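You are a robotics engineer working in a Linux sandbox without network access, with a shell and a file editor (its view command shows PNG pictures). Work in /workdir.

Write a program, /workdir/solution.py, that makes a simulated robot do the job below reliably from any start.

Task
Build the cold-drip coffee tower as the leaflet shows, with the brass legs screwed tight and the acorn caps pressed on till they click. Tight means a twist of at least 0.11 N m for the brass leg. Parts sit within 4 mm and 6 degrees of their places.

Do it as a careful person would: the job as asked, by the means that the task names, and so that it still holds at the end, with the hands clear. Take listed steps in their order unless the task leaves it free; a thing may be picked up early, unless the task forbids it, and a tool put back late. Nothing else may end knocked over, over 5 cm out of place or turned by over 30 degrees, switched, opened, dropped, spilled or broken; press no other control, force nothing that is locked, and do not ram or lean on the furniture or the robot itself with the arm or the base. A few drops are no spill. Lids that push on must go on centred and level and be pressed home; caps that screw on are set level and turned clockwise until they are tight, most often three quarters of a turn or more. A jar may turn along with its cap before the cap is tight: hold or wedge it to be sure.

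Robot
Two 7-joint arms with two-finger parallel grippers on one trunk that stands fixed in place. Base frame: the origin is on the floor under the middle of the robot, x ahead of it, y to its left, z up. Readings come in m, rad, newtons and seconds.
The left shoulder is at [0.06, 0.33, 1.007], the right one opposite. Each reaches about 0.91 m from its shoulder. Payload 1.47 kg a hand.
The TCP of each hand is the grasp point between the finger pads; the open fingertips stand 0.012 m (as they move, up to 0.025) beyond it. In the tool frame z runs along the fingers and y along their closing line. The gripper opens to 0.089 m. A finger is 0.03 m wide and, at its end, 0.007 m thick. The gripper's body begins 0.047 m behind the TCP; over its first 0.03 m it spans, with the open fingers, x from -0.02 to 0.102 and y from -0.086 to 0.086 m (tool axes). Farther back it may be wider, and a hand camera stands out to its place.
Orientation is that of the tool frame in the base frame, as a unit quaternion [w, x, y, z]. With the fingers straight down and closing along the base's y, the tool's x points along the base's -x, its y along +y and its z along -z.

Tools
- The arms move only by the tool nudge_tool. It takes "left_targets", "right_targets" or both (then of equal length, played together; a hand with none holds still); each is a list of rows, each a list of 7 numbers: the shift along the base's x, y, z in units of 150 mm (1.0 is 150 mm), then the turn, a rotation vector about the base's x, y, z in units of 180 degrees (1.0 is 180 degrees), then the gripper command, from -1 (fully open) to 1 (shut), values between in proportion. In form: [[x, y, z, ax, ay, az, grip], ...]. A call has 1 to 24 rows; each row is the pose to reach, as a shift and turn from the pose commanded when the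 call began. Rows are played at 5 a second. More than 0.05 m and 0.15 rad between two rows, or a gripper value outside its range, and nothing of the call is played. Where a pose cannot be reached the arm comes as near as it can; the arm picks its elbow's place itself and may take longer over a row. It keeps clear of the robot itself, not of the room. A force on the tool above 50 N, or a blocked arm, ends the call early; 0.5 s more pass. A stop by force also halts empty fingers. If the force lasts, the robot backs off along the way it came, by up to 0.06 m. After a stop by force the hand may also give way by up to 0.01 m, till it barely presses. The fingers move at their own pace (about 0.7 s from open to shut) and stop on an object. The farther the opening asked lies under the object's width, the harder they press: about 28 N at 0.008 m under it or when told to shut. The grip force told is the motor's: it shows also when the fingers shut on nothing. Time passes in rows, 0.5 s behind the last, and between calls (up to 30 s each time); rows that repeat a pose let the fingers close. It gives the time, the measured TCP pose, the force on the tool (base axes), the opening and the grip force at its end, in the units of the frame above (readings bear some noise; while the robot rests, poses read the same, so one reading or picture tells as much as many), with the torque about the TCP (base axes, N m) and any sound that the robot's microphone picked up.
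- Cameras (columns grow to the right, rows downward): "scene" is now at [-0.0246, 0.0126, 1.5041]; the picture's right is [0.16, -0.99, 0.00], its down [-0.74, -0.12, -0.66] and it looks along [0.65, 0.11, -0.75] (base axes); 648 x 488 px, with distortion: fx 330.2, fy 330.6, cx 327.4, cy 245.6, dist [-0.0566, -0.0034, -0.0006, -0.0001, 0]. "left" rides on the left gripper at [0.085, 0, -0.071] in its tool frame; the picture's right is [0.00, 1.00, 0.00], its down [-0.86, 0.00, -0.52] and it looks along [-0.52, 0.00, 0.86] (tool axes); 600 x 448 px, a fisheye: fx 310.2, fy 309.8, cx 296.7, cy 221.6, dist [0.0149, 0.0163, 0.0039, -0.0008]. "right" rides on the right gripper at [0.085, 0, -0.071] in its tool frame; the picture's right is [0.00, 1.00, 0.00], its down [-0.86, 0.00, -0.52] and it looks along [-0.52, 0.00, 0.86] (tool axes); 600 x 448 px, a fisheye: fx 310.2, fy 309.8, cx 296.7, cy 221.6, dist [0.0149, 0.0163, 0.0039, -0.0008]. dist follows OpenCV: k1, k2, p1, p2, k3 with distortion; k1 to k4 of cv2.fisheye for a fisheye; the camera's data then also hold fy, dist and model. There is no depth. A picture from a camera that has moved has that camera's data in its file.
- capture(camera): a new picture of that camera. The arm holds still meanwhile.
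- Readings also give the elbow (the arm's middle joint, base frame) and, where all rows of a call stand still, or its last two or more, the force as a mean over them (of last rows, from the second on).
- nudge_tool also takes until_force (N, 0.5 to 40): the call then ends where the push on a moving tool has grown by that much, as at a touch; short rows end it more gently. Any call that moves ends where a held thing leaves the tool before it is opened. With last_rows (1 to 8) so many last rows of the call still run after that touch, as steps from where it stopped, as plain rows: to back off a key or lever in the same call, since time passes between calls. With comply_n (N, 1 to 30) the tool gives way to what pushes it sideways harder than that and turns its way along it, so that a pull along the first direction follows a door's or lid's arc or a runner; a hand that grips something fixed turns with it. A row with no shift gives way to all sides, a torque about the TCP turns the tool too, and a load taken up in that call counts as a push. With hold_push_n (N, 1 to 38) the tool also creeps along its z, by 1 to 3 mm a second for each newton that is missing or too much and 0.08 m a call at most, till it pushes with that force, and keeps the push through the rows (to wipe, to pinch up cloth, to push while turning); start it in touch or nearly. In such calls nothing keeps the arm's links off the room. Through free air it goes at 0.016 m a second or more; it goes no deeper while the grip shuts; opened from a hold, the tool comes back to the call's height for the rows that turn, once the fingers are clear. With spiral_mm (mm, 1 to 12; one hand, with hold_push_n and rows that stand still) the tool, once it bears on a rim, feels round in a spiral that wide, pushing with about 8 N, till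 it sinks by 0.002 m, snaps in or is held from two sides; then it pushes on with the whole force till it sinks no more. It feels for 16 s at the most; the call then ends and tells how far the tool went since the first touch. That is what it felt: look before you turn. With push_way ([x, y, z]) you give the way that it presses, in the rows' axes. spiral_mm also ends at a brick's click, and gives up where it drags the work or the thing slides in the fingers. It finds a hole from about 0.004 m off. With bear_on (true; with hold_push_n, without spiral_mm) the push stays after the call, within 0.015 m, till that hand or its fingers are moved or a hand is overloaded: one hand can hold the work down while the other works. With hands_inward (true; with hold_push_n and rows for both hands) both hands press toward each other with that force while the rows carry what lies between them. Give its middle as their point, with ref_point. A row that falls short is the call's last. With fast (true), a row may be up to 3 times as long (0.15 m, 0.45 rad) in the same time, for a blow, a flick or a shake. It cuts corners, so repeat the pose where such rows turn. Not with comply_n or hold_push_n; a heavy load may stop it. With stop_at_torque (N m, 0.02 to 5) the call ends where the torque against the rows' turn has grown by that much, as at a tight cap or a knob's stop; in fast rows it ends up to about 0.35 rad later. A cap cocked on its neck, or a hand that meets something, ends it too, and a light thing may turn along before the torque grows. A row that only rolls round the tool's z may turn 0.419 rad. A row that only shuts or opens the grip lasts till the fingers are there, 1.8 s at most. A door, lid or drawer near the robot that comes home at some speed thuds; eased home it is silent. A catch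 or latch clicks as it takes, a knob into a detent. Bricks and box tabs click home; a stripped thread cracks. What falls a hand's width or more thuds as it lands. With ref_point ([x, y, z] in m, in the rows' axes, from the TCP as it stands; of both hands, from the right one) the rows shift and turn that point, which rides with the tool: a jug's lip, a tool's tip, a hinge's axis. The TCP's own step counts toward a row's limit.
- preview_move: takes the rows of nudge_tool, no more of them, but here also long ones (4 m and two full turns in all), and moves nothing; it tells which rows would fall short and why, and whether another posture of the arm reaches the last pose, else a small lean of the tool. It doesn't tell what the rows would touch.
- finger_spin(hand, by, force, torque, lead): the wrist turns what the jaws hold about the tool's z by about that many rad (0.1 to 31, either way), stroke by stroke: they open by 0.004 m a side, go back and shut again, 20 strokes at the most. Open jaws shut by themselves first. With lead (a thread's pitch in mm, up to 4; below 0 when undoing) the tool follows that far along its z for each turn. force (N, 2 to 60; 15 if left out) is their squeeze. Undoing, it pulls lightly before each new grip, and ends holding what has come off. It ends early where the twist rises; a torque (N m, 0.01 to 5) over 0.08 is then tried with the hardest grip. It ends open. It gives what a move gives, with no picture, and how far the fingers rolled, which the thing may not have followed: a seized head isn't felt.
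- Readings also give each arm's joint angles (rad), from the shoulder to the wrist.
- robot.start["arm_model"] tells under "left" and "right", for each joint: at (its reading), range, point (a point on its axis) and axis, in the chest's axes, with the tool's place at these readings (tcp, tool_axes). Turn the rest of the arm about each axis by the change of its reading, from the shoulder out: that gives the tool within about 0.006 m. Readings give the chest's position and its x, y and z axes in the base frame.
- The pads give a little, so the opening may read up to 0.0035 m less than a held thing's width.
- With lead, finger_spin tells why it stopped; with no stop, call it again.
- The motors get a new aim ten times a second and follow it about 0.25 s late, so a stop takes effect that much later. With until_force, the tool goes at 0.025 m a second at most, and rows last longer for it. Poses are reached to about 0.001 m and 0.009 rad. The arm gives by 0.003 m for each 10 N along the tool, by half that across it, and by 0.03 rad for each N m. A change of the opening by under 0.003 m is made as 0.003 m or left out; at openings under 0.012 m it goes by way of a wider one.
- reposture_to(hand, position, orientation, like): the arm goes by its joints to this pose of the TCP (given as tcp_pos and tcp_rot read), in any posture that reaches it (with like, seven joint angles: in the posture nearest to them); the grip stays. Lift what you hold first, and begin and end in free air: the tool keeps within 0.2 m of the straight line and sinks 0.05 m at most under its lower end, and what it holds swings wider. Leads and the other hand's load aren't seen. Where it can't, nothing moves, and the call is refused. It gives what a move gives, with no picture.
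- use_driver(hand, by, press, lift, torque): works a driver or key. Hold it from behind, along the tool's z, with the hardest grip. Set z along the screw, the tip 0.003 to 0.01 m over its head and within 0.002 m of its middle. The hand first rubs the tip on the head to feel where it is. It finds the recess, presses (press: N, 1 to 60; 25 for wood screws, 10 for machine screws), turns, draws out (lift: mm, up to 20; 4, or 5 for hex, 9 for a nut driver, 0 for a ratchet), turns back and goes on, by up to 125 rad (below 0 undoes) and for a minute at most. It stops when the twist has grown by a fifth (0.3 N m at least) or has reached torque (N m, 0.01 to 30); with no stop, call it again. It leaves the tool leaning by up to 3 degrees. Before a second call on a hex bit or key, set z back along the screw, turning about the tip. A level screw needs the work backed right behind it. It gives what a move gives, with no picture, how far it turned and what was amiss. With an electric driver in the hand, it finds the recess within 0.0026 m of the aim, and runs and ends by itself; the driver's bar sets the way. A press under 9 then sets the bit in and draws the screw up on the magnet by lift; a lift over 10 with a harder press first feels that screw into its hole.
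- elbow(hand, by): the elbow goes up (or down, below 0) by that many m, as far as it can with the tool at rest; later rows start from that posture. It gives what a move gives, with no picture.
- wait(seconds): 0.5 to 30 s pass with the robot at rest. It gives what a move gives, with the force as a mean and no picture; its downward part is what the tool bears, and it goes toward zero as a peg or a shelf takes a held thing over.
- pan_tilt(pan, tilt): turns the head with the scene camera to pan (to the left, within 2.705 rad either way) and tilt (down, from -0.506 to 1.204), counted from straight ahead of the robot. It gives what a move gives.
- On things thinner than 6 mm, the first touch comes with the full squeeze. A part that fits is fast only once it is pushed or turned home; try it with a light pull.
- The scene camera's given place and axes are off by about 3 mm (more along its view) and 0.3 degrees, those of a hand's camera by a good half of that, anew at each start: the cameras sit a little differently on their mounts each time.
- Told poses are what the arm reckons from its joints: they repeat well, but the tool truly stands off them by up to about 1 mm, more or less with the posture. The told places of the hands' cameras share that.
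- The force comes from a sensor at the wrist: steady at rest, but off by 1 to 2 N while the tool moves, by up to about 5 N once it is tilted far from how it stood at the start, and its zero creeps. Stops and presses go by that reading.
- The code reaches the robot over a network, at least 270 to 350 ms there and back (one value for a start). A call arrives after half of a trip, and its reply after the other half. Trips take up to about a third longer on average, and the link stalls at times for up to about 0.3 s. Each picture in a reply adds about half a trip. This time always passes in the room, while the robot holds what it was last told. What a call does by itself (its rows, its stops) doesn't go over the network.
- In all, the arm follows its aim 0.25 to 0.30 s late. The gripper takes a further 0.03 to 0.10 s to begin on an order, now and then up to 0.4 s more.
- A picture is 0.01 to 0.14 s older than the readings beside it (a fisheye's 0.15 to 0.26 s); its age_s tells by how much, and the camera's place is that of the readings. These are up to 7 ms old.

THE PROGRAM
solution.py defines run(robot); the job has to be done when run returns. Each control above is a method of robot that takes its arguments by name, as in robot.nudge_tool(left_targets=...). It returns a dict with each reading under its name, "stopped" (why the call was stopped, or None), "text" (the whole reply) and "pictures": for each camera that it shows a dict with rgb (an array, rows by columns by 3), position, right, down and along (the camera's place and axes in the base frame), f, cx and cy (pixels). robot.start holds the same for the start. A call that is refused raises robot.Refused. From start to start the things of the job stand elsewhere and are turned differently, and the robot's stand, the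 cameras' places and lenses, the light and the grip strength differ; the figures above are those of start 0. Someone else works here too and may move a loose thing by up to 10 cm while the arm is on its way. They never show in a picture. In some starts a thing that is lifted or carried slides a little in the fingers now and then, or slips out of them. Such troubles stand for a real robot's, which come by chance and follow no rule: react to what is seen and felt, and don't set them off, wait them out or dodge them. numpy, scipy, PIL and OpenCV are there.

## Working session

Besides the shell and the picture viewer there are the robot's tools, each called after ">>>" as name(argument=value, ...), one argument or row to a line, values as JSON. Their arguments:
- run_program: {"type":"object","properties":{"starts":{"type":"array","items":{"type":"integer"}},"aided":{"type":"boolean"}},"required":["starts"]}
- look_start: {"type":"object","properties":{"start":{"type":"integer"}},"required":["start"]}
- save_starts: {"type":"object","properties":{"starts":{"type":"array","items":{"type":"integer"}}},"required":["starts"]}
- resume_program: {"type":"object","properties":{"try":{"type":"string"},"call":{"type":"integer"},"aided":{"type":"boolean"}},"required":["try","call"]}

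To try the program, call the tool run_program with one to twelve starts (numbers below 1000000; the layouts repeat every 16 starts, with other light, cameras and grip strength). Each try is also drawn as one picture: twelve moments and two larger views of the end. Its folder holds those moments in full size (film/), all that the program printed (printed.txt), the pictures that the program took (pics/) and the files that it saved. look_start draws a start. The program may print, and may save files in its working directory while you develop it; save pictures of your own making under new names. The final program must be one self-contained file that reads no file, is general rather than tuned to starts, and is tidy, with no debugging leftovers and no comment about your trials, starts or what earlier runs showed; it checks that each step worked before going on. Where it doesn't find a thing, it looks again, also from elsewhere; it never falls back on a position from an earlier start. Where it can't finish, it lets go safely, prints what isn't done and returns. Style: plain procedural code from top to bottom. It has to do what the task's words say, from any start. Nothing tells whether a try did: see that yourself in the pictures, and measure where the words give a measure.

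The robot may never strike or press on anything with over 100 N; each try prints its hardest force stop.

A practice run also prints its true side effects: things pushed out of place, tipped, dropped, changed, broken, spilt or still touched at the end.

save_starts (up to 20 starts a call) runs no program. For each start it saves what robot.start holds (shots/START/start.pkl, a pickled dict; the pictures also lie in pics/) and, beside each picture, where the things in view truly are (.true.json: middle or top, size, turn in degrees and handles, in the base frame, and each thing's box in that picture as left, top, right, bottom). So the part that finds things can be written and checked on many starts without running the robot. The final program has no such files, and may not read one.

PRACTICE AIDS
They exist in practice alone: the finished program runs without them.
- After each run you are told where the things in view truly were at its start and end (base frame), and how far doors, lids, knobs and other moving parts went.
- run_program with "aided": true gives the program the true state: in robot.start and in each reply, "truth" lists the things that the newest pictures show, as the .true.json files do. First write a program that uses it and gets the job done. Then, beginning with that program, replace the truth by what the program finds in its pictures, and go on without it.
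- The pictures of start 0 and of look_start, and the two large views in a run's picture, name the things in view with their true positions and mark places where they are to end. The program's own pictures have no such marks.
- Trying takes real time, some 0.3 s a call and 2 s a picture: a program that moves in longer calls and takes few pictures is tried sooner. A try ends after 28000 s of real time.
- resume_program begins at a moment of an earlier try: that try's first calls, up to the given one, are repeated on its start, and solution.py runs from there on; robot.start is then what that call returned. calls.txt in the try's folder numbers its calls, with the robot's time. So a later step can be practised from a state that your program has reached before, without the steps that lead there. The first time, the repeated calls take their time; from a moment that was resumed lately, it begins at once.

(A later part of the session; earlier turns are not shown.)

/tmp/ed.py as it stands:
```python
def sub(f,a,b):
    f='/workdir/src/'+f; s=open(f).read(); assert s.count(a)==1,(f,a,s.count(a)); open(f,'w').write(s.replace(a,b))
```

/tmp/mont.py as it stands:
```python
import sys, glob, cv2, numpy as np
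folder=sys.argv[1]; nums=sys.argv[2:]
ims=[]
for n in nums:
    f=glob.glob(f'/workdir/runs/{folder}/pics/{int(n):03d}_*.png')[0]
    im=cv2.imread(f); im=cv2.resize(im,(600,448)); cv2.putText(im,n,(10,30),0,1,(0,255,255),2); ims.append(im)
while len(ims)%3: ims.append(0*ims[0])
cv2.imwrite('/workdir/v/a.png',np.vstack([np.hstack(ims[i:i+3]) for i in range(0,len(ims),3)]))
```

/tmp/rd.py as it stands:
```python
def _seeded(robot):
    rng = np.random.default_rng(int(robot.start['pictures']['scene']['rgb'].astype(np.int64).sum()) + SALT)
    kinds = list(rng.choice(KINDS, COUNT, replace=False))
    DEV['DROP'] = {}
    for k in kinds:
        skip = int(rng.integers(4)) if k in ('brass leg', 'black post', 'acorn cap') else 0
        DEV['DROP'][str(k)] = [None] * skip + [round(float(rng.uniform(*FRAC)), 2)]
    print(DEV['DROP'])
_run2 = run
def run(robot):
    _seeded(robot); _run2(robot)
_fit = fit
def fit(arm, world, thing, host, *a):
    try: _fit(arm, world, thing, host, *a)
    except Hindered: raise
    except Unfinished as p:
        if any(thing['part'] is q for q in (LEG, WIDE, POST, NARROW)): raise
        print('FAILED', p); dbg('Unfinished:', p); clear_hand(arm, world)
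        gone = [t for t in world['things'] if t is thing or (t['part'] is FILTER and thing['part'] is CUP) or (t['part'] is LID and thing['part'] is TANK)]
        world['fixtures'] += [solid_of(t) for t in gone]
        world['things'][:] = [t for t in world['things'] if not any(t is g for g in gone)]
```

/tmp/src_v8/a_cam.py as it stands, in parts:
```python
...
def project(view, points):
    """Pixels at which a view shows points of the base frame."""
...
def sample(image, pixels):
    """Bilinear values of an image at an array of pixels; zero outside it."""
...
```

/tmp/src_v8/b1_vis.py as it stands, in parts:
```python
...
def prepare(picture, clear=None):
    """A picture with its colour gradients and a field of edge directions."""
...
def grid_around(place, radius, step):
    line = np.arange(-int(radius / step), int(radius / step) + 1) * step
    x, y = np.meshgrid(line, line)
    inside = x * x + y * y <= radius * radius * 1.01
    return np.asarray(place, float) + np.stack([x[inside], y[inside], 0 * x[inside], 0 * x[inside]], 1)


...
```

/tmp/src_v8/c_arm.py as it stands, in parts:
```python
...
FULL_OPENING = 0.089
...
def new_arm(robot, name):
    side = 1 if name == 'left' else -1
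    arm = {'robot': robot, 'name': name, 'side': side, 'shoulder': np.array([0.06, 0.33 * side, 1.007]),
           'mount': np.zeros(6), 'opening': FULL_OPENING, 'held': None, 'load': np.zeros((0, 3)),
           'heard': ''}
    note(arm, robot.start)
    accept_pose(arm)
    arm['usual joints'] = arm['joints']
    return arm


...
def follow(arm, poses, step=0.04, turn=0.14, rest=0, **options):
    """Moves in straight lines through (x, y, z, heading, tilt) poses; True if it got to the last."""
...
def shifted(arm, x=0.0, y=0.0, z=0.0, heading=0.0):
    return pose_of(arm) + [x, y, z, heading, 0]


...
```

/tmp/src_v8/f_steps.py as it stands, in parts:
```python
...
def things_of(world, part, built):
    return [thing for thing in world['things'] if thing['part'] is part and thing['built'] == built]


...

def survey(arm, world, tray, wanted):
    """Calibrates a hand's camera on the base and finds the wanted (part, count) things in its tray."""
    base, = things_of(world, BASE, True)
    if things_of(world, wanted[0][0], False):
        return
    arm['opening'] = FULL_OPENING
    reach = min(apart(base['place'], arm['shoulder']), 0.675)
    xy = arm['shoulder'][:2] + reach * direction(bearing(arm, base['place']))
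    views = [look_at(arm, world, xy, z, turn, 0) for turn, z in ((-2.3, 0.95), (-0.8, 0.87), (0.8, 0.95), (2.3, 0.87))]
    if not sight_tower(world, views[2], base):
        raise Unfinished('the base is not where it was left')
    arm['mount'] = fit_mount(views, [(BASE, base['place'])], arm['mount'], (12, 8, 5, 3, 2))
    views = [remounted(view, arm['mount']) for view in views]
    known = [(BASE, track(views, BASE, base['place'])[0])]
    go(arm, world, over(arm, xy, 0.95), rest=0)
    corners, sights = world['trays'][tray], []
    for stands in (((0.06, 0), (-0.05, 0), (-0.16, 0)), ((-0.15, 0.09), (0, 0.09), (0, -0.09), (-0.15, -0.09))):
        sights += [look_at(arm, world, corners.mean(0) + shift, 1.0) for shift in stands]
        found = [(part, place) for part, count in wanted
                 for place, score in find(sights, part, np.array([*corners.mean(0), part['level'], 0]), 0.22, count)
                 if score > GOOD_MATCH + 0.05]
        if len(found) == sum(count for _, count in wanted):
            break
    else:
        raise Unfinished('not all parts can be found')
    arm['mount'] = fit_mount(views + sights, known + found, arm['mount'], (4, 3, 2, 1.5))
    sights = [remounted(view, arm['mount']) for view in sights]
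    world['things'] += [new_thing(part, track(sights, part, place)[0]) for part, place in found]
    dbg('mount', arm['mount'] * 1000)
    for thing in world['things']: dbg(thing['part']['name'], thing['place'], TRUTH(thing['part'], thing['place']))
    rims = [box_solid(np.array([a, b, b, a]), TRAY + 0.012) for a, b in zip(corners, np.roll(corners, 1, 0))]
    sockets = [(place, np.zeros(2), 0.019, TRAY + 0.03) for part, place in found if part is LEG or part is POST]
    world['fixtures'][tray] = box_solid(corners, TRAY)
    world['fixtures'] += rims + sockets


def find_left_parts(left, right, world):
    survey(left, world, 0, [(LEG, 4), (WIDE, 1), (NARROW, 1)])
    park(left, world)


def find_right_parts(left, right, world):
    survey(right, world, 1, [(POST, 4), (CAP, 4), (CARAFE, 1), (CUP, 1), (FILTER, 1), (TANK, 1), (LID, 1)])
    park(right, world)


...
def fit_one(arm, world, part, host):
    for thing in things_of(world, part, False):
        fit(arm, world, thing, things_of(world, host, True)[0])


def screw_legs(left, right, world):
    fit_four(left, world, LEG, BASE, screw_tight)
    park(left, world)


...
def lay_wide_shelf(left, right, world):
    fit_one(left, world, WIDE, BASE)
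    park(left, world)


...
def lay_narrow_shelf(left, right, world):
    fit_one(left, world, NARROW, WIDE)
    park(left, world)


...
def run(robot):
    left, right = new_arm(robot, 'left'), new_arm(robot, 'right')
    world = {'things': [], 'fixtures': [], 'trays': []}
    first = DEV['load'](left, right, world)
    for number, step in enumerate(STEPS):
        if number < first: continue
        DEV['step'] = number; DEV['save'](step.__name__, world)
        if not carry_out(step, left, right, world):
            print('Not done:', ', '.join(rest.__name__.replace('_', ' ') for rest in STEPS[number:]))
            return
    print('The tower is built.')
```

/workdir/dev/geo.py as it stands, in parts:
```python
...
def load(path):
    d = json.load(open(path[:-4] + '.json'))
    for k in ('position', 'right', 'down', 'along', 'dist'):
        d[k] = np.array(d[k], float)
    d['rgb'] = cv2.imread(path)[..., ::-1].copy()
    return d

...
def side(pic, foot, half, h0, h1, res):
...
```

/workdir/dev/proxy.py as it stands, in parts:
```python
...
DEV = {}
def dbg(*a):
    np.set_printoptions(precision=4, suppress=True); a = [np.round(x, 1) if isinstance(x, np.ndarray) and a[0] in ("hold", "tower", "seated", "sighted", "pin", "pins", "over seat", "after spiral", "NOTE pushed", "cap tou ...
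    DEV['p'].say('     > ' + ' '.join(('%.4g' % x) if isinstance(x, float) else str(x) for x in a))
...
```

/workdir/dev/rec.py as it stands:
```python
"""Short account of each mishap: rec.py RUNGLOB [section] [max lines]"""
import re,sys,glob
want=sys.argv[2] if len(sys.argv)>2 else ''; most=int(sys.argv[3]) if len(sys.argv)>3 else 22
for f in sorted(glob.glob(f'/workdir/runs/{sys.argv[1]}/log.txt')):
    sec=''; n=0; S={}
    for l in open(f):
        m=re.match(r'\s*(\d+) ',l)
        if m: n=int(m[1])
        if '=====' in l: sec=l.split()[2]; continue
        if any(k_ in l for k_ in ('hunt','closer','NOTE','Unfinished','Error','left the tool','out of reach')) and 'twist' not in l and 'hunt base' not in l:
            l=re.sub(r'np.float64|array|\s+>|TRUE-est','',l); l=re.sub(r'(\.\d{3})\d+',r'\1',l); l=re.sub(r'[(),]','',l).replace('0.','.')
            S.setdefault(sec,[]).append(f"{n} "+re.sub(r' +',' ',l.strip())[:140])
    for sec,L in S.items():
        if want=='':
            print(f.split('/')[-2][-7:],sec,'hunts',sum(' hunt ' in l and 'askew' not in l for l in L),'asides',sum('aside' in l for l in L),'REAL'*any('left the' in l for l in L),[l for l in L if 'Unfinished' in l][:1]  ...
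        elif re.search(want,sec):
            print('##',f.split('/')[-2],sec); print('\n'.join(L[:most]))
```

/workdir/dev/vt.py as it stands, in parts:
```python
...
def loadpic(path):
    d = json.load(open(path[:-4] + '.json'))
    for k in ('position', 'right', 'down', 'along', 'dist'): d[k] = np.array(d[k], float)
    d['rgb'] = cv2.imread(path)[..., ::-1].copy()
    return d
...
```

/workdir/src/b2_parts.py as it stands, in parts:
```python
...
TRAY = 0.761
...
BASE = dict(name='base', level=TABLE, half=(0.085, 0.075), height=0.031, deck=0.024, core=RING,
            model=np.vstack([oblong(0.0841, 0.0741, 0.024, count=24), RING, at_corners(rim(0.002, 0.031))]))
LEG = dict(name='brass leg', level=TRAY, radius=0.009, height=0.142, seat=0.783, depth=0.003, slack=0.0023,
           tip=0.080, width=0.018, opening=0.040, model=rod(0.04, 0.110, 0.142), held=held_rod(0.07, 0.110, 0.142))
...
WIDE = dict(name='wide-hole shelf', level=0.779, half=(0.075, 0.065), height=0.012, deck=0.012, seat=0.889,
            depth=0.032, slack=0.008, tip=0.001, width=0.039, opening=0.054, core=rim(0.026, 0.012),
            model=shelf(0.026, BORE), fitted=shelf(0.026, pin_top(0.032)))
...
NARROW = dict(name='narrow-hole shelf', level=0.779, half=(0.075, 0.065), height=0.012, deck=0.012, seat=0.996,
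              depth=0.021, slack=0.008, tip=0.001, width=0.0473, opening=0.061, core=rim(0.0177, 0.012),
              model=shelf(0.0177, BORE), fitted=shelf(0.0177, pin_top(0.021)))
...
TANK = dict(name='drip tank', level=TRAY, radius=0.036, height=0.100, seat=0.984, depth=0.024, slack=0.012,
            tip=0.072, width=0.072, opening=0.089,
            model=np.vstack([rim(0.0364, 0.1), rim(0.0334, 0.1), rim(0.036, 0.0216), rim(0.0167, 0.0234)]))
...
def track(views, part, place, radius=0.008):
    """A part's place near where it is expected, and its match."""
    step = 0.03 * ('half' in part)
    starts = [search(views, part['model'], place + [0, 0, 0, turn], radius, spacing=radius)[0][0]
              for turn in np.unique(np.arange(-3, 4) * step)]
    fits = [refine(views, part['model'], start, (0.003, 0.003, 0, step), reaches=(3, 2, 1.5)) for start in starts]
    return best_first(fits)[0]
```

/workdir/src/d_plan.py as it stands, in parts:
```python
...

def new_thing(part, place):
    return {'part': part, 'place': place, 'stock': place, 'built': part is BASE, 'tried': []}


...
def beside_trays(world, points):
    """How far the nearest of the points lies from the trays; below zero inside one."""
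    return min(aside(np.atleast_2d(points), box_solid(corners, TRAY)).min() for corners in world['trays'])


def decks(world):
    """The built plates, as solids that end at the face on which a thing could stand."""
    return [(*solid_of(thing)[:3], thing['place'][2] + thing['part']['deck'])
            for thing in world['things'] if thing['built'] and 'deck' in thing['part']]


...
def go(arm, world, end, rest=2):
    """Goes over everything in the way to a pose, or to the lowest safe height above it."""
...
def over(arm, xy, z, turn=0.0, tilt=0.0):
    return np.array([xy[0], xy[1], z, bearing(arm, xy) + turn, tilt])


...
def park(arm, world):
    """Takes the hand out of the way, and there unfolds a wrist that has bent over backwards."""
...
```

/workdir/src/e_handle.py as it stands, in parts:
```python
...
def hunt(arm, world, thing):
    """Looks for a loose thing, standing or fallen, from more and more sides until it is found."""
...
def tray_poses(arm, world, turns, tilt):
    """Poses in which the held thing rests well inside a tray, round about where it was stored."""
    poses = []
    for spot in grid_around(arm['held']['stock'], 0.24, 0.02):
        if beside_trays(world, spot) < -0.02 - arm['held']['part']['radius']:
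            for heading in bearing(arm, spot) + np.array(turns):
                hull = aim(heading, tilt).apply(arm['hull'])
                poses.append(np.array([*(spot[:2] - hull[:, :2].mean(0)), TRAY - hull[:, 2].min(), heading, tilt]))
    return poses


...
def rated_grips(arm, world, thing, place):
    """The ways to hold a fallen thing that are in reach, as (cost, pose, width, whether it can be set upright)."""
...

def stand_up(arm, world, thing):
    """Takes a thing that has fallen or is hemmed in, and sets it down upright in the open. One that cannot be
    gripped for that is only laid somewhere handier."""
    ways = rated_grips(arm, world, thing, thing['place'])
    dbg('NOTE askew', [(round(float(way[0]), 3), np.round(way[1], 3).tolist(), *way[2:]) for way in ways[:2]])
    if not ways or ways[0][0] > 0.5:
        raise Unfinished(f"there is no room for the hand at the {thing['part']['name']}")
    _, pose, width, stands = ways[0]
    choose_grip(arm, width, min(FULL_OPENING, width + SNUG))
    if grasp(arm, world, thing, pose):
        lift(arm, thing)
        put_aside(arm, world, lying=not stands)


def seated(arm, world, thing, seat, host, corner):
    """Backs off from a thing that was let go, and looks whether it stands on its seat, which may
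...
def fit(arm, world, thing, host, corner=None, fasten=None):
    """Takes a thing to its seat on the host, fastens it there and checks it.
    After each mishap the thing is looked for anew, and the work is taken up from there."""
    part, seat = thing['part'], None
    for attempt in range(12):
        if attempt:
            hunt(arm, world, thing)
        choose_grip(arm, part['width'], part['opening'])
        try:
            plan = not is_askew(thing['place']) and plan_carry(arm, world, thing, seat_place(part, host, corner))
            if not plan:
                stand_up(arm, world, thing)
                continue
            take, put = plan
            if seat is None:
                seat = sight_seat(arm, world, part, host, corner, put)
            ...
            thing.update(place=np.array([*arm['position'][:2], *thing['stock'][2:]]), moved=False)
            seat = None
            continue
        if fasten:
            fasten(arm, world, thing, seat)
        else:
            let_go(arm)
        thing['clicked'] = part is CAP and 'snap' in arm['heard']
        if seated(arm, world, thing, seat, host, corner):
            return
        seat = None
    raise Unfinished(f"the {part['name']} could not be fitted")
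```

```bash
cd /workdir; cp solution.py /tmp/final_v3.py; rm -rf /tmp/src_v9; cp -r src /tmp/src_v9; tail -50 runs/042_start109/calls.txt | cut -c1-200; ls runs/042_start109/pics/*.png | sort -V | tail -14
```

```text
394 1152.4 s nudge_tool
395 1152.7 s capture
396 1157.3 s nudge_tool
397 1157.6 s capture
398 1159.2 s nudge_tool
399 1162.1 s nudge_tool
400 1163.3 s nudge_tool
401 1163.6 s capture
402 1165.3 s nudge_tool
403 1166.9 s nudge_tool
404 1169.3 s nudge_tool
405 1169.6 s capture
406 1174.3 s nudge_tool
407 1174.6 s capture
408 1176.7 s nudge_tool
409 1177.9 s nudge_tool
410 1179.3 s nudge_tool
411 1182.0 s nudge_tool
412 1183.6 s nudge_tool
413 1185.4 s nudge_tool
414 1185.7 s capture
415 1189.0 s nudge_tool
416 1189.3 s capture
417 1192.2 s nudge_tool
418 1192.5 s capture
419 1196.6 s nudge_tool
420 1196.9 s capture
421 1198.5 s nudge_tool
422 1201.0 s nudge_tool
423 1202.2 s nudge_tool
424 1202.5 s capture
425 1204.2 s nudge_tool
426 1205.4 s nudge_tool
427 1207.0 s nudge_tool
428 1209.5 s nudge_tool
429 1209.7 s capture
430 1212.3 s nudge_tool
431 1213.8 s nudge_tool
432 1215.9 s nudge_tool
433 1216.1 s capture
434 1218.8 s nudge_tool
435 1219.1 s capture
436 1251.7 s nudge_tool
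437 1252.0 s capture
438 1255.1 s nudge_tool
439 1255.3 s capture
440 1262.2 s nudge_tool
441 1263.6 s nudge_tool
442 1265.2 s nudge_tool
443 1270.3 s nudge_tool
runs/042_start109/pics/438_right.png
runs/042_start109/pics/442_right.png
runs/042_start109/pics/446_right.png
runs/042_start109/pics/448_right.png
runs/042_start109/pics/455_right.png
runs/042_start109/pics/457_right.png
runs/042_start109/pics/459_right.png
runs/042_start109/pics/461_right.png
runs/042_start109/pics/466_right.png
runs/042_start109/pics/471_right.png
runs/042_start109/pics/475_right.png
runs/042_start109/pics/477_right.png
runs/042_start109/pics/479_right.png
runs/042_start109/pics/481_right.png
```

View /workdir/runs/042_start109/film.png

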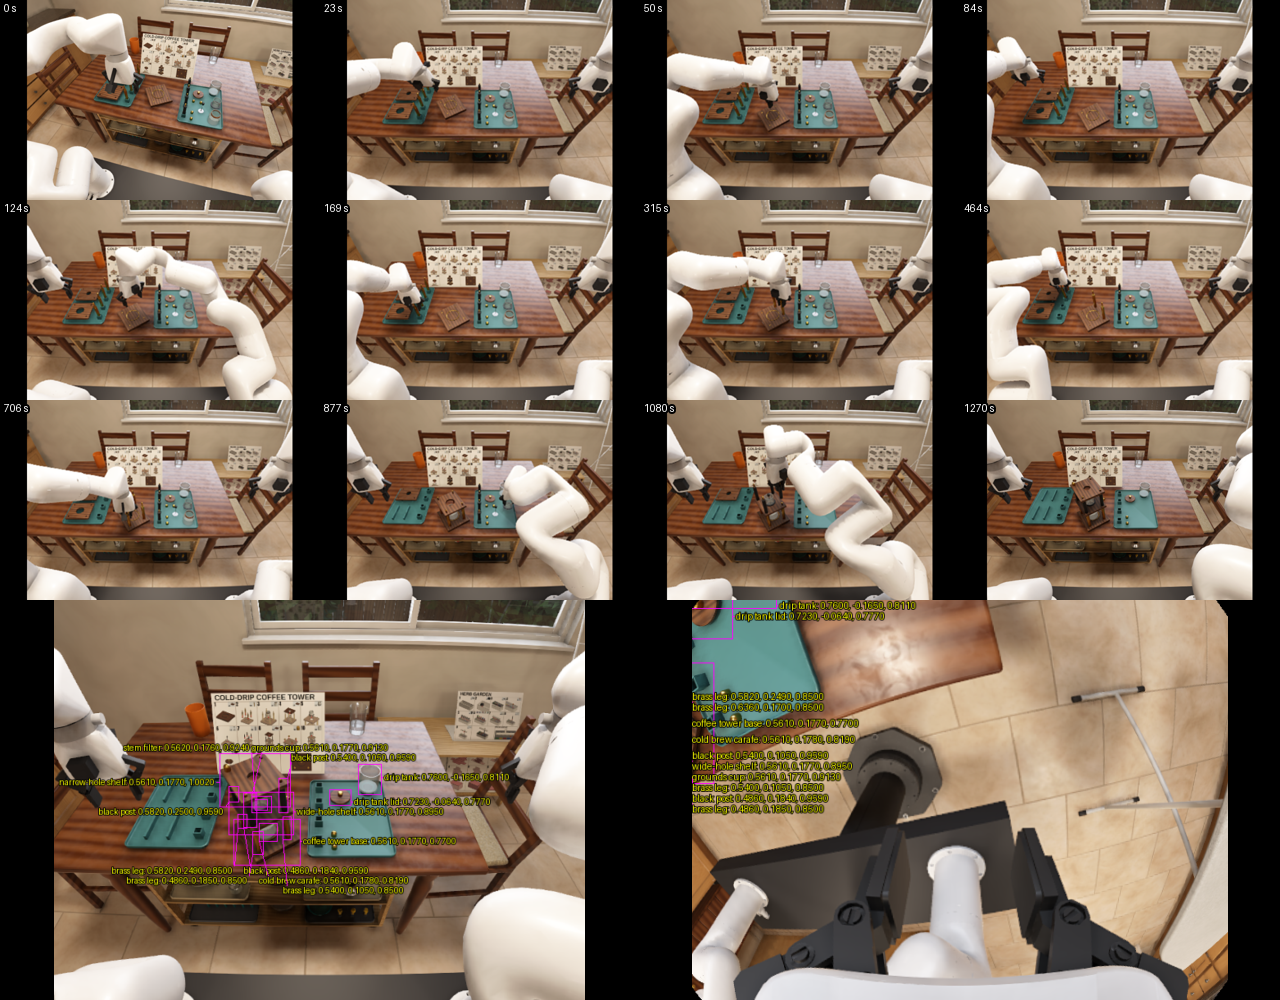

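```bash
cd /workdir && python3 /tmp/mont.py 042_start109 457 459 461 466 471 475 477 479 481
```

```text
(no output)
```

View /workdir/v/a.png

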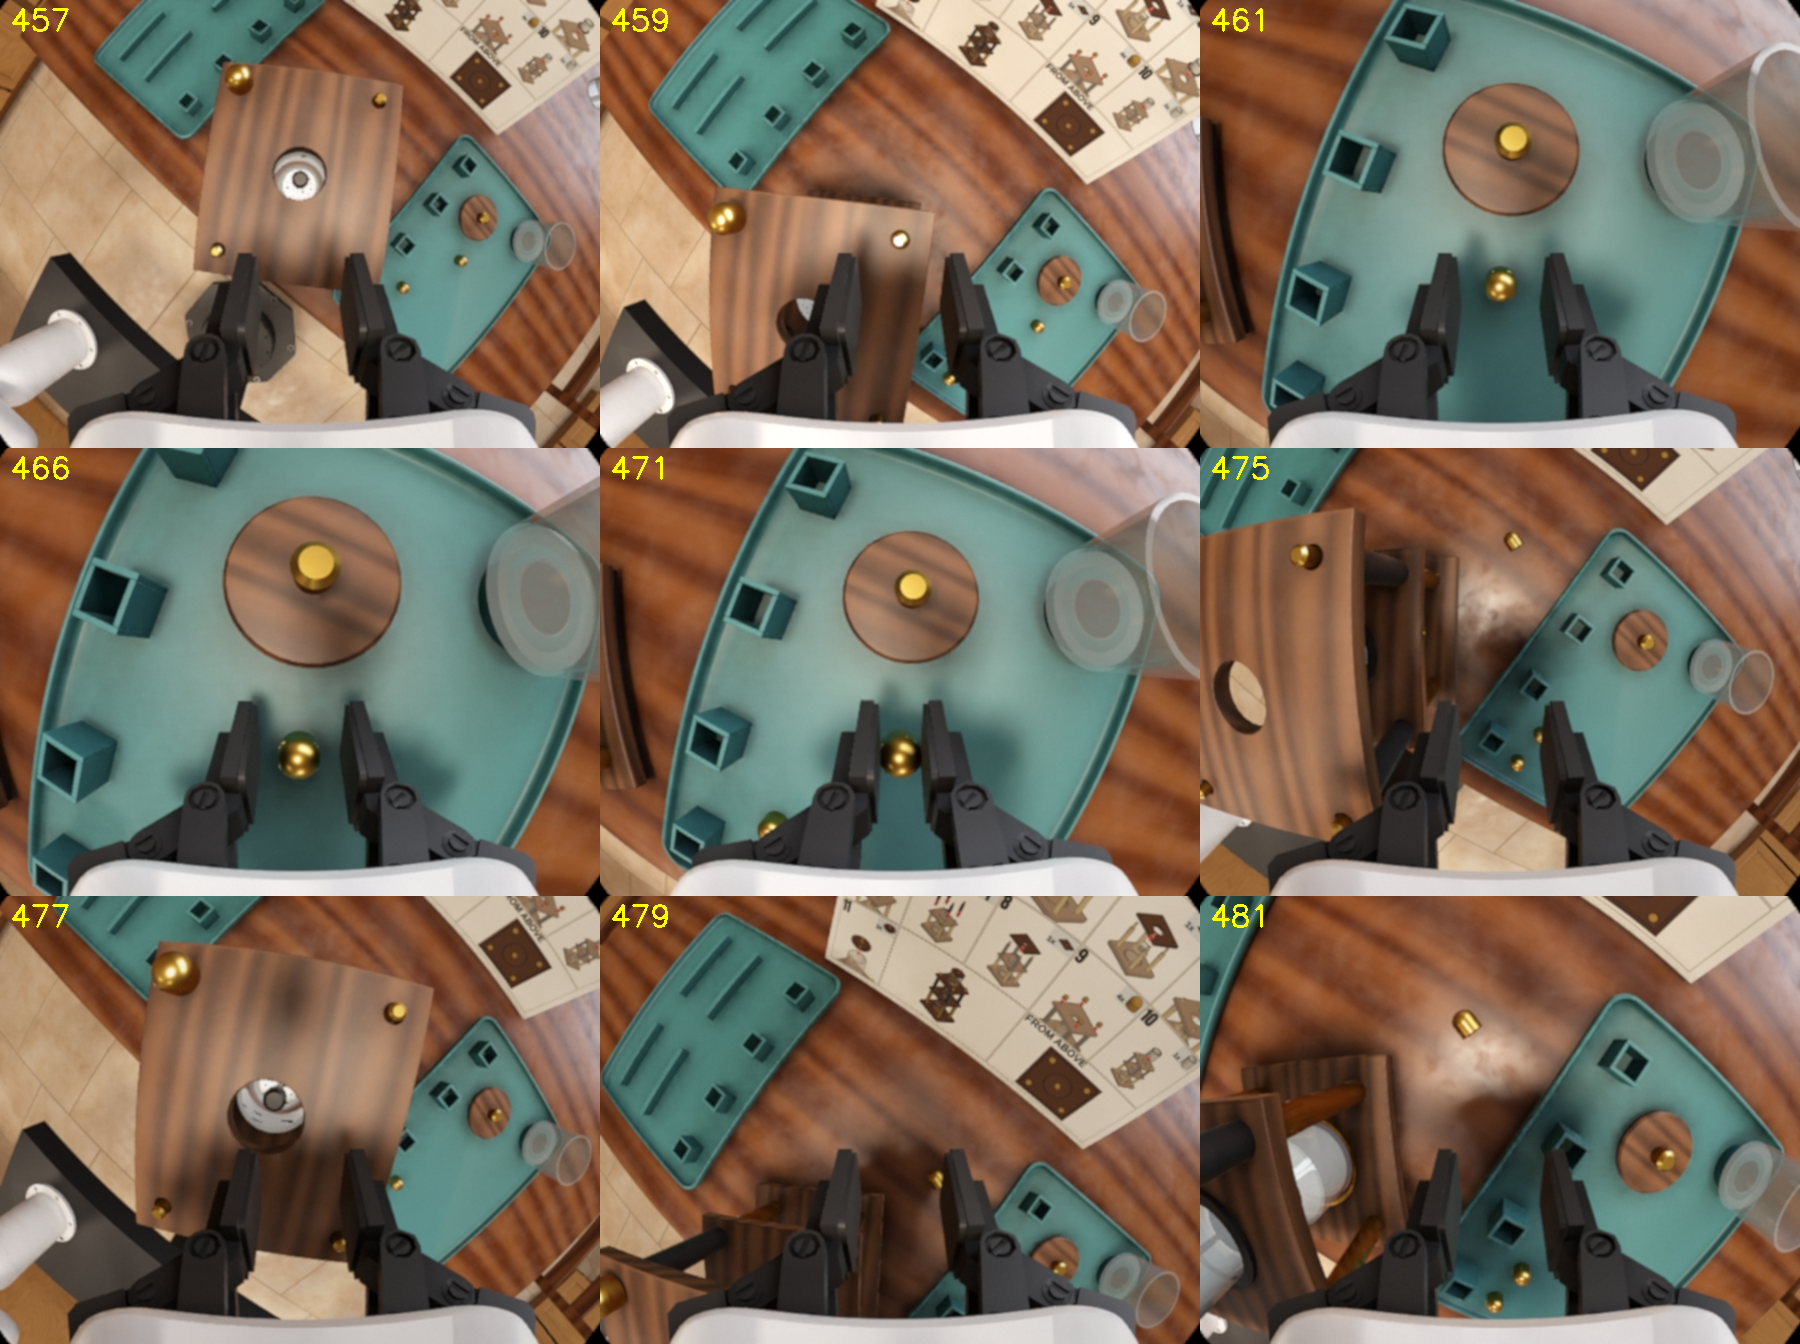

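```bash
cd /workdir && cat dev/build.py; cat dev/final.py; ls dev
```

```text
import sys, glob, pickle
s = '\n\n'.join(open(f).read().rstrip('\n') + '\n' for f in sorted(glob.glob('/workdir/src/*.py'))) + open('/workdir/dev/proxy.py').read()
args = sys.argv[1:]
if args and args[0][0].isdigit():
    st = pickle.load(open(f'/workdir/runs/{args[0]}/saves.pkl', 'rb'))[args[1]]
    s += f"RESUME = '{pickle.dumps(st).hex()}'\n"; print('resume at call', st['n']); args = args[2:]
s += '\n'.join(args) + '\n'
open('/workdir/solution.py', 'w').write(s); compile(s, 'solution.py', 'exec')
"""Builds the clean solution.py from src/."""
import ast, glob, re
s = '\n\n'.join(open(f).read().rstrip('\n') + '\n' for f in sorted(glob.glob('/workdir/src/*.py')))
s = s.replace(" and not DEV['refuse'](part)", '')
for line in ("    first = DEV['load'](left, right, world)\n", "        if number < first: continue\n",
             "        DEV['step'] = number; DEV['save'](step.__name__, world)\n",
             "            if DEV['topple'](arm, world, thing, put): continue\n"):
    assert s.count(line) == 1, line
    s = s.replace(line, '')
def is_dev(n):
    return isinstance(n, ast.Expr) and isinstance(n.value, ast.Call) and re.match(r'dbg|DEV', ast.unparse(n.value.func))
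drop = set()
for n in ast.walk(ast.parse(s)):
    if is_dev(n): drop |= set(range(n.lineno, n.end_lineno + 1))
s = ''.join(l for i, l in enumerate(s.splitlines(True), 1) if i not in drop)
assert not re.search('dbg|DEV|TRUTH', s)
compile(s, 'solution.py', 'exec'); open('/workdir/solution.py', 'w').write(s)
for i, l in enumerate(s.splitlines(), 1):
    if len(l) > 120: print('long', i, l.strip()[:60])
tree = ast.parse(s)
loads = [n.id for n in ast.walk(tree) if isinstance(n, ast.Name) and isinstance(n.ctx, ast.Load)]
for n in tree.body:
    if isinstance(n, ast.FunctionDef):
        used = {m.id for m in ast.walk(n) if isinstance(m, ast.Name) and isinstance(m.ctx, ast.Load)}
        stored = {m.id for m in ast.walk(n) if isinstance(m, ast.Name) and isinstance(m.ctx, ast.Store)} | {a.arg for a in n.args.args}
        if stored - used - {'_', 'left', 'right'}: print('unused in', n.name, stored - used - {'_'})
        if n.name not in loads and n.name != 'run': print('unused function', n.name)
    if isinstance(n, ast.Assign):
        for m in ast.walk(n.targets[0]):
            if isinstance(m, ast.Name) and m.id not in loads: print('unused const', m.id)
print(len(s.splitlines()), 'lines')
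build.py
cal.py
collect.py
drops.py
final.py
geo.py
held.py
hv.py
m1.py
m2.py
m3.py
m4.py
mech.py
mot.py
moved.py
odd.py
press.py
proxy.py
rec.py
show.py
vt.py
```

```bash
cd /workdir && cat dev/proxy.py
```

```text
# ---- development only
import pickle as _pk, traceback as _tb, time as _tm
class Proxy:
    def __init__(s, robot):
        s.r = robot; s.start = robot.start; s.n = 0; s.meta = []; s.last = dict(robot.start); s.truth = robot.start.get('truth', [])
        s.log = open('log.txt', 'w'); s.Refused = robot.Refused
    def __getattr__(s, name):
        def f(**kw):
            r = getattr(s.r, name)(**kw); s.n += 1
            s.last.update({k: v for k, v in r.items() if k != 'pictures'})
            if name == 'capture':
                s.truth = r.get('truth', [])
                s.meta.append(dict(n=s.n, cam=kw['camera'], tag=DEV.get('tag'), truth=s.truth, read={k: v for k, v in s.last.items() if k.startswith(kw['camera'])}))
                s.say(f"{s.n:4d} capture {kw['camera']} #{len(s.meta) - 1}")
            elif name != 'preview_move':
                h = kw.get('hand') or ('left' if 'left_targets' in kw else 'right')
                extra = [l for l in r['text'].split('\n') if not l.startswith(('time', 'left_', 'right_', 'chest', 'head', 'left joints', 'right joints', 'stops so far', 'stopped'))]
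                st = (r['stopped'] or '').split('; the commanded')[0].replace('the force on the tool changed by as much as was asked', 'TOUCH').replace('stopped in ', '')
                opts = {k: v for k, v in kw.items() if not k.endswith('targets') and k not in ('hand', 'push_way')}
                s.say(f"{s.n:4d} {r['time']:6.1f} {h[0]} {' '.join('%.1f' % (1000 * x) for x in r[h + '_tcp_pos'])} F{r[h + '_contact_force']} Tz{r[h + '_wrist_torque'][2]} gap{r[h + '_finger_gap'] * 1000:.1f} J6,7 {np.round(r[h + '_joint angles'][5:], 1).tolist()} {opts or ''} {st[:130]} {extra or ''}")
            return r
        return f
    def say(s, t):
        s.log.write(t + '\n'); s.log.flush()
DEV = {}
def dbg(*a):
    np.set_printoptions(precision=4, suppress=True); a = [np.round(x, 1) if isinstance(x, np.ndarray) and a[0] in ("hold", "tower", "seated", "sighted", "pin", "pins", "over seat", "after spiral", "NOTE pushed", "cap touch") else x for x in a]
    DEV['p'].say('     > ' + ' '.join(('%.4g' % x) if isinstance(x, float) else str(x) for x in a))
_run = run
def run(robot):
    p = DEV['p'] = Proxy(robot)
    try: _run(p)
    except Exception:
        t = _tb.format_exc(); p.say(t); print(t.splitlines()[-1])
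    _pk.dump(p.meta, open('meta.pkl', 'wb'))
_TN = {'carafe': 'cold brew carafe', 'lid': 'drip tank lid', 'base': 'coffee tower base'}
def TRUTH(part, place, heading=0.0):
    T = [t for t in DEV['p'].truth if t['name'] == _TN.get(part['name'], part['name'])]
    if not T: return ''
    t = min(T, key=lambda t: apart(t['centre'], place) + abs(t['foot_top_z'][0] - place[2]))
    if apart(t['centre'], place) > 0.15: return ''
    d = turned(np.array(t['centre'][:2]) - place[:2], -heading) * 1000
    return 'TRUE-est %.1f %.1f z%.1f tilt %s' % (*d, (t['foot_top_z'][0] - place[2]) * 1000, t['tilt']) + (' yaw %.1f' % np.degrees(wrap(np.radians(t['yaw']) - place[3], np.pi)) if 'half' in part else '')
_PARTS = {p['name']: p for p in (BASE, LEG, CARAFE, WIDE, CUP, FILTER, POST, NARROW, CAP, TANK, LID)}
def _save(name, world):
    dbg('=====', name, 'call', DEV['p'].n)
    w = {**world, 'things': [{**t, 'part': t['part']['name']} for t in world['things']]}
    DEV.setdefault('saves', {})[name] = dict(n=DEV['p'].n, step=DEV['step'], world=_pk.dumps(w), arms=[{k: a[k] for k in ('mount', 'opening')} for a in DEV['arms']])
    _pk.dump(DEV['saves'], open('saves.pkl', 'wb'))
def _load(left, right, world):
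    DEV['arms'] = left, right
    if 'RESUME' not in globals(): return 0
    s = _pk.loads(bytes.fromhex(RESUME)); world.update(_pk.loads(s['world'])); DEV['p'].n = s['n']
    for t in world['things']: t['part'] = _PARTS[t['part']]; t.setdefault('tried', []); t.setdefault('stock', t['place'])
    for a, d in zip((left, right), s['arms']): a.update(d)
    return s['step']
DEV.update(save=_save, load=_load)
def _refuse(part):
    n = DEV.get('REFUSE', {}).get(part['name'], 0)
    if n: DEV['REFUSE'][part['name']] = n - 1
    return n > 0
DEV['refuse'] = _refuse
def _drop(arm, world, thing, put, frac):
    """Practice only: lets go of the held part at a fraction of its way."""
    part, real = thing['part'], globals()['travel']
    def fake(arm, poses, rest=0, **o):
        globals()['travel'] = real
        k = int(len(poses) * frac)
        follow(arm, poses[:k + 1])
        arm['opening'] = min(FULL_OPENING, part['width'] + 0.008)
        here = pose_of(arm); nxt = poses[min(k + 1, len(poses) - 1)]
        follow(arm, [here + 0.3 * (nxt - here)], step=0.003, turn=0.02, rest=2)
        dbg('NOTE dropped', part['name'], frac, arm['position'])
        raise Slipped
    globals()['travel'] = fake
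    go(arm, world, put + [0, 0, part['depth'] + 0.012, 0, 0])
def _hook(arm, world, thing, put):
    todo = DEV.get('DROP', {}).get(thing['part']['name'])
    if todo:
        frac = todo.pop(0)
        if frac is not None: _drop(arm, world, thing, put, frac)
    return False
DEV['topple'] = _hook
def TRUTH6(part, place):
    T = [t for t in DEV['p'].truth if t['name'] == _TN.get(part['name'], part['name'])]
    if not T: return ''
    mid = middle_of(part, place); t = min(T, key=lambda t: np.linalg.norm(t['centre'] - mid))
    return 'TRUE-est %.1f %.1f %.1f tilt %s est %.0f' % (*((t['centre'] - mid) * 1000), t['tilt'], np.degrees(np.linalg.norm(place[4:])))
```

```bash
cd /workdir && python3 - <<'E'
import sys; sys.path.insert(0,'dev')
exec(open('dev/vt.py').read())
v=prepare(loadpic('runs/042_start109/pics/479_right.png'))
x,y=np.meshgrid(np.arange(0.45,0.9,0.0005),np.arange(0.7,0.3,-0.0005))
im=sample(v['rgb'].astype(np.float32),project(v,np.dstack([x,y,0*x+0.779]))).astype(np.uint8)[...,::-1].copy()
def px(p): return (int((p[0]-0.45)/0.0005),int((0.7-p[1])/0.0005))
for c in ((0.593,0.526),(0.757,0.526)):
    cv2.rectangle(im,px((c[0]-.065,c[1]-.075)),px((c[0]+.065,c[1]+.075)),(0,255,255),1)
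    cv2.circle(im,px(c),3,(0,0,255),-1)
cv2.imwrite('v/a.png',im)
E
```

```text
(no output)
```

View /workdir/v/a.png

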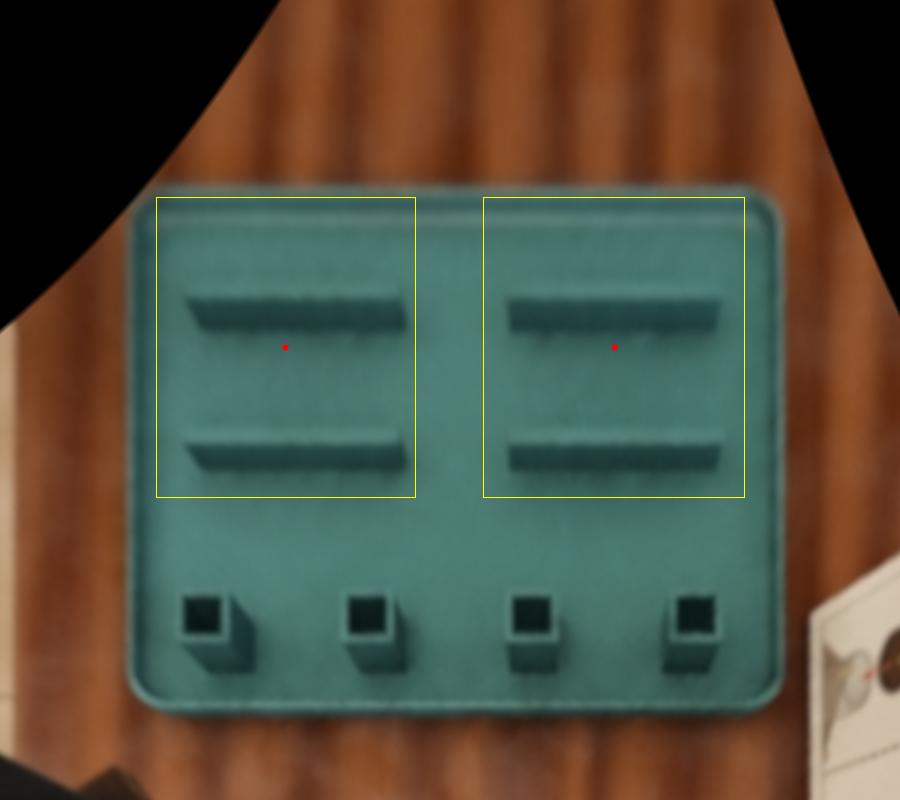

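```bash
cd /workdir && cat > /tmp/e2.py <<'E'
exec(open('/tmp/ed.py').read())
sub('c_arm.py', """           'mount': np.zeros(6), 'opening': FULL_OPENING, 'held': None, 'load': np.zeros((0, 3)),
           'heard': ''}
""", """           'tray': int(side < 0), 'mount': np.zeros(6), 'opening': FULL_OPENING, 'held': None,
           'load': np.zeros((0, 3)), 'heard': ''}
""")
sub('d_plan.py', """def new_thing(part, place):
    return {'part': part, 'place': place, 'stock': place, 'built': part is BASE, 'tried': []}
""", """def new_thing(part, place, tray=None):
    return {'part': part, 'place': place, 'stock': place, 'tray': tray, 'built': part is BASE, 'tried': []}
""")
sub('e_handle.py', '''    """Poses in which the held thing rests well inside a tray, round about where it was stored."""
    poses = []
    for spot in grid_around(arm['held']['stock'], 0.24, 0.02):
        if beside_trays(world, spot) < -0.02 - arm['held']['part']['radius']:
''', '''    """Poses in which the held thing rests well inside its own tray or the one on the arm's side."""
    thing, poses = arm['held'], []
    middles = [[*world['trays'][tray].mean(0), TRAY, 0] for tray in {thing['tray'], arm['tray']}]
    for spot in np.vstack([grid_around(middle, 0.2, 0.02) for middle in middles]):
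        if beside_trays(world, spot) < -0.02 - thing['part']['radius']:
''')
sub('e_handle.py', '''def stand_up(arm, world, thing):''', '''def needs_other_arm(arm, world, thing):
    """Whether the other arm is clearly better placed to take a thing that has strayed. Shelves and the tank
    have their holders on one side, and only the left hand can screw at all four corners."""
    if any(thing['part'] is part for part in (WIDE, NARROW, TANK, LEG)):
        return False
    own, other = (min((way[0] for way in rated_grips(one, world, thing, thing['place'])), default=1)
                  for one in (arm, arm['other']))
    dbg('NOTE arms', own, other)
    return other < own - 0.1


def stand_up(arm, world, thing):''')
sub('e_handle.py', """    part, seat = thing['part'], None
    for attempt in range(12):
        if attempt:
            hunt(arm, world, thing)
""", """    part, seat, first = thing['part'], None, arm
    for attempt in range(12):
        if attempt:
            hunt(arm, world, thing)
            if needs_other_arm(arm, world, thing):
                park(arm, world)
                arm, seat = arm['other'], None
""")
sub('e_handle.py', """        if seated(arm, world, thing, seat, host, corner):
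            return
""", """        if seated(arm, world, thing, seat, host, corner):
            if arm is not first:
                park(arm, world)
            return
""")
sub('f_steps.py', "def survey(arm, world, tray, wanted):", "def survey(arm, world, wanted):")
sub('f_steps.py', "    corners, sights = world['trays'][tray], []\n", "    corners, sights = world['trays'][arm['tray']], []\n")
sub('f_steps.py', "new_thing(part, track(sights, part, place)[0]) for", "new_thing(part, track(sights, part, place)[0], arm['tray']) for")
sub('f_steps.py', "    world['fixtures'][tray] = box", "    world['fixtures'][arm['tray']] = box")
sub('f_steps.py', "survey(left, world, 0, [", "survey(left, world, [")
sub('f_steps.py', "survey(right, world, 1, [", "survey(right, world, [")
sub('f_steps.py', '''def screw_legs(left, right, world):''', '''def lay_shelf(arm, world, part, host):
    """Fits a shelf, and books the rack that it leaves bare as something to keep clear of."""
    fit_one(arm, world, part, host)
    shelf, = things_of(world, part, True)
    world['fixtures'].append((shelf['stock'], np.array([0.04, 0.055]), 0, part['level']))
    park(arm, world)


def screw_legs(left, right, world):''')
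sub('f_steps.py', """    fit_one(left, world, WIDE, BASE)
    park(left, world)
""", """    lay_shelf(left, world, WIDE, BASE)
""")
sub('f_steps.py', """    fit_one(left, world, NARROW, WIDE)
    park(left, world)
""", """    lay_shelf(left, world, NARROW, WIDE)
""")
sub('f_steps.py', """    world = {'things': [], 'fixtures': [], 'trays': []}
""", """    left['other'], right['other'] = right, left
    world = {'things': [], 'fixtures': [], 'trays': []}
""")
E
python3 /tmp/e2.py && python3 dev/final.py && sed -i "s/t.setdefault('stock', t\['place'\])/t.setdefault('stock', t['place']); t.setdefault('tray', int(t['stock'][1] < 0.1))/" dev/proxy.py && python3 dev/build.py
```

```text
1699 lines
```

>>> run_program(
  starts=[109],
  aided=true,
)

```text
start 109: the program ran to its end; ended at 1559 s after 610 calls; force stops 0; side effects: none; picture: runs/043_start109/film.png
truly, at the start (base frame, m): coffee tower base middle [0.652, 0.204, 0.77], turned -148.0 degrees; wide-hole shelf middle [0.593, 0.526, 0.785], turned -90.0 degrees; narrow-hole shelf middle [0.757, 0.526, 0.785], turned -90.0 degrees; black post middle [0.525, 0.01, 0.819], turned -90.0 degrees; black post middle [0.605, 0.01, 0.819], turned -90.0 degrees; black post middle [0.685, 0.01, 0.819], turned -90.0 degrees; black post middle [0.765, 0.01, 0.819], turned -90.0 degrees; cold brew carafe middle [0.53, -0.168, 0.801], turned -90.0 degrees; grounds cup middle [0.64, -0.178, 0.795], turned -90.0 degrees; stem filter middle [0.585, -0.092, 0.802], turned -90.0 degrees; drip tank middle [0.76, -0.165, 0.811], turned -90.0 degrees; drip tank lid middle [0.723, -0.064, 0.777], turned -90.0 degrees; brass leg middle [0.555, 0.39, 0.832], turned -90.0 degrees; brass leg middle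 [0.635, 0.39, 0.832], turned -90.0 degrees; brass leg middle [0.715, 0.39, 0.832], turned -90.0 degrees; brass leg middle [0.795, 0.39, 0.832], turned -90.0 degrees
truly, at the end (base frame, m): coffee tower base middle [0.562, 0.18, 0.77], turned -147.0 degrees; wide-hole shelf middle [0.561, 0.18, 0.895], turned -147.0 degrees; narrow-hole shelf middle [0.563, 0.179, 1.002], turned -148.0 degrees; black post middle [0.539, 0.108, 0.959], turned -84.0 degrees; black post middle [0.487, 0.189, 0.959], turned -71.0 degrees; black post middle [0.637, 0.171, 0.959], turned -77.0 degrees; black post middle [0.585, 0.252, 0.959], turned -67.0 degrees; cold brew carafe middle [0.562, 0.18, 0.819], turned -75.0 degrees; grounds cup middle [0.561, 0.179, 0.913], turned -58.0 degrees; stem filter middle [0.56, 0.179, 0.924], turned -68.0 degrees; drip tank middle [0.563, 0.18, 1.034], turned -58.0 degrees; drip tank lid middle [0.562, 0.18, 1.093], turned -66.0 degrees; brass leg middle [0.636, 0.17, 0.85], turned -113.0 degrees; brass leg middle [0.585, 0.251, 0.85], turned -105.0 degrees; brass leg middle [0.539, 0.108, 0.85], turned -114.0 degrees; brass leg middle [0.487, 0.189, 0.85], turned -112.0 degrees
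The tower is built.
```

```bash
cd /workdir; python3 dev/rec.py '043*' | cut -c1-200; python3 dev/rec.py 043_start109 'cap' 60 | cut -c1-200; grep -n "NOTE arms" runs/043_start109/log.txt
```

```text
tart109 leg1 hunts 1 asides 0  
tart109 lay_wide_shelf hunts 0 asides 0  
tart109 lay_narrow_shelf hunts 0 asides 0  
tart109 cap4 hunts 2 asides 1 REAL 
## 043_start109 cap4
411 411 1206.3 r 654.6 -38.2 827.8 F[-.2 .1 .0] Tz-.02 gap.0 J67 [.8 -1.6] row 6 right hand: the held thing left the tool
416 hunt acorn cap .821 [ .656 -.040 .761 . ]
416 NOTE arms .015 .025
416 NOTE askew [.015 [.656 -.041 .788 .0 .0] .017 np.True_ .018 [.656 -.041 .788 -.393 .0] .017 np.True_]
426 NOTE aside [ .604 -.07 .788 .445 . ] False
429 NOTE down [.760 .281 .2 ]
434 hunt acorn cap .850 [ .604 -.068 .761 . ]
434 NOTE arms .009 .009
607:     > NOTE arms 0.01533 0.02504
634:     > NOTE arms 0.009226 0.009424
```

```bash
cd /workdir && cat > /tmp/at.py <<'E'
def _hook2(arm, world, thing, put):
    todo = AT.get(thing['part']['name'])
    if not todo or thing.get('practised'): return False
    thing['practised'] = True
    spot = todo.pop(0)
    if spot is None: return False
    xy = decks(world)[0][0][:2] + spot[:2]
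    go(arm, world, over(arm, xy, spot[2], 0, arm['tilt']))
    arm['opening'] = min(FULL_OPENING, thing['part']['width'] + 0.008)
    follow(arm, [shifted(arm, x=0.005)], step=0.003, rest=2)
    dbg('NOTE dropped', thing['part']['name'], arm['position'])
    raise Slipped
DEV['topple'] = _hook2
E
python3 - <<'E'
import pickle
s=pickle.load(open('/workdir/runs/043_start109/saves.pkl','rb'))
print({k:v['n'] for k,v in s.items()})
E
python3 dev/build.py 043_start109 cap3 "AT={'acorn cap':[(0.16,-0.02,0.95),(0.14,0.1,0.95),(0.15,0.03,0.93)],'lid':[(0.16,0.03,0.9)]}" "$(cat /tmp/at.py)" "$(sed -n '/^_fit = fit/,$p' /tmp/rd.py)"
```

```text
{'find_workplace': 0, 'draw_base_near': 10, 'find_left_parts': 22, 'find_right_parts': 39, 'screw_legs': 56, 'leg4': 56, 'leg3': 82, 'leg2': 108, 'leg1': 137, 'set_carafe': 191, 'lay_wide_shelf': 216, 'set_cup': 238, 'set_filter': 260, 'set_posts': 282, 'ost4': 282, 'ost3': 305, 'ost2': 328, 'ost1': 351, 'lay_narrow_shelf': 375, 'press_caps': 397, 'cap4': 397, 'cap3': 457, 'cap2': 480, 'cap1': 503, 'press': 526, 'set_tank': 563, 'set_lid': 585}
resume at call 457
```

>>> resume_program(
  try="043_start109",
  call=457,
  aided=true,
)

```text
start 109: the program ran to its end; ended at 2124 s after 314 calls; force stops 0; side effects: dripper tank on the floor; picture: runs/044_start109/film.png
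truly, at the start (base frame, m): coffee tower base middle [0.652, 0.204, 0.77], turned -148.0 degrees; wide-hole shelf middle [0.593, 0.526, 0.785], turned -90.0 degrees; narrow-hole shelf middle [0.757, 0.526, 0.785], turned -90.0 degrees; black post middle [0.525, 0.01, 0.819], turned -90.0 degrees; black post middle [0.605, 0.01, 0.819], turned -90.0 degrees; black post middle [0.685, 0.01, 0.819], turned -90.0 degrees; black post middle [0.765, 0.01, 0.819], turned -90.0 degrees; cold brew carafe middle [0.53, -0.168, 0.801], turned -90.0 degrees; grounds cup middle [0.64, -0.178, 0.795], turned -90.0 degrees; stem filter middle [0.585, -0.092, 0.802], turned -90.0 degrees; drip tank middle [0.76, -0.165, 0.811], turned -90.0 degrees; drip tank lid middle [0.723, -0.064, 0.777], turned -90.0 degrees; brass leg middle [0.555, 0.39, 0.832], turned -90.0 degrees; brass leg middle [0.635, 0.39, 0.832], turned -90.0 degrees; brass leg middle [0.715, 0.39, 0.832], turned -90.0 degrees; brass leg middle [0.795, 0.39, 0.832], turned -90.0 degrees
truly, at the end (base frame, m): coffee tower base middle [0.562, 0.18, 0.77], turned -147.0 degrees; wide-hole shelf middle [0.561, 0.18, 0.895], turned -147.0 degrees; narrow-hole shelf middle [0.562, 0.179, 1.002], turned -147.0 degrees; black post middle [0.539, 0.108, 0.959], turned -87.0 degrees; black post middle [0.487, 0.189, 0.959], turned -75.0 degrees; black post middle [0.637, 0.171, 0.959], turned -71.0 degrees; black post middle [0.585, 0.252, 0.959], turned -69.0 degrees; cold brew carafe middle [0.562, 0.179, 0.819], turned -75.0 degrees; grounds cup middle [0.562, 0.181, 0.913], turned -58.0 degrees; stem filter middle [0.564, 0.181, 0.924], turned -64.0 degrees; drip tank middle [-0.342, -1.803, 0.036], turned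 4.0 degrees; drip tank lid middle [0.713, 0.197, 0.771], turned -63.0 degrees; brass leg middle [0.636, 0.171, 0.85], turned -113.0 degrees; brass leg middle [0.585, 0.251, 0.85], turned -105.0 degrees; brass leg middle [0.539, 0.108, 0.85], turned -114.0 degrees; brass leg middle [0.487, 0.189, 0.85], turned -112.0 degrees
FAILED the acorn cap could not be fitted
FAILED the right arm cannot reach [0.7  0.28 0.95]
FAILED the right arm cannot reach [0.64 0.33 0.99]
FAILED the seat of the lid cannot be seen
The tower is built.
```

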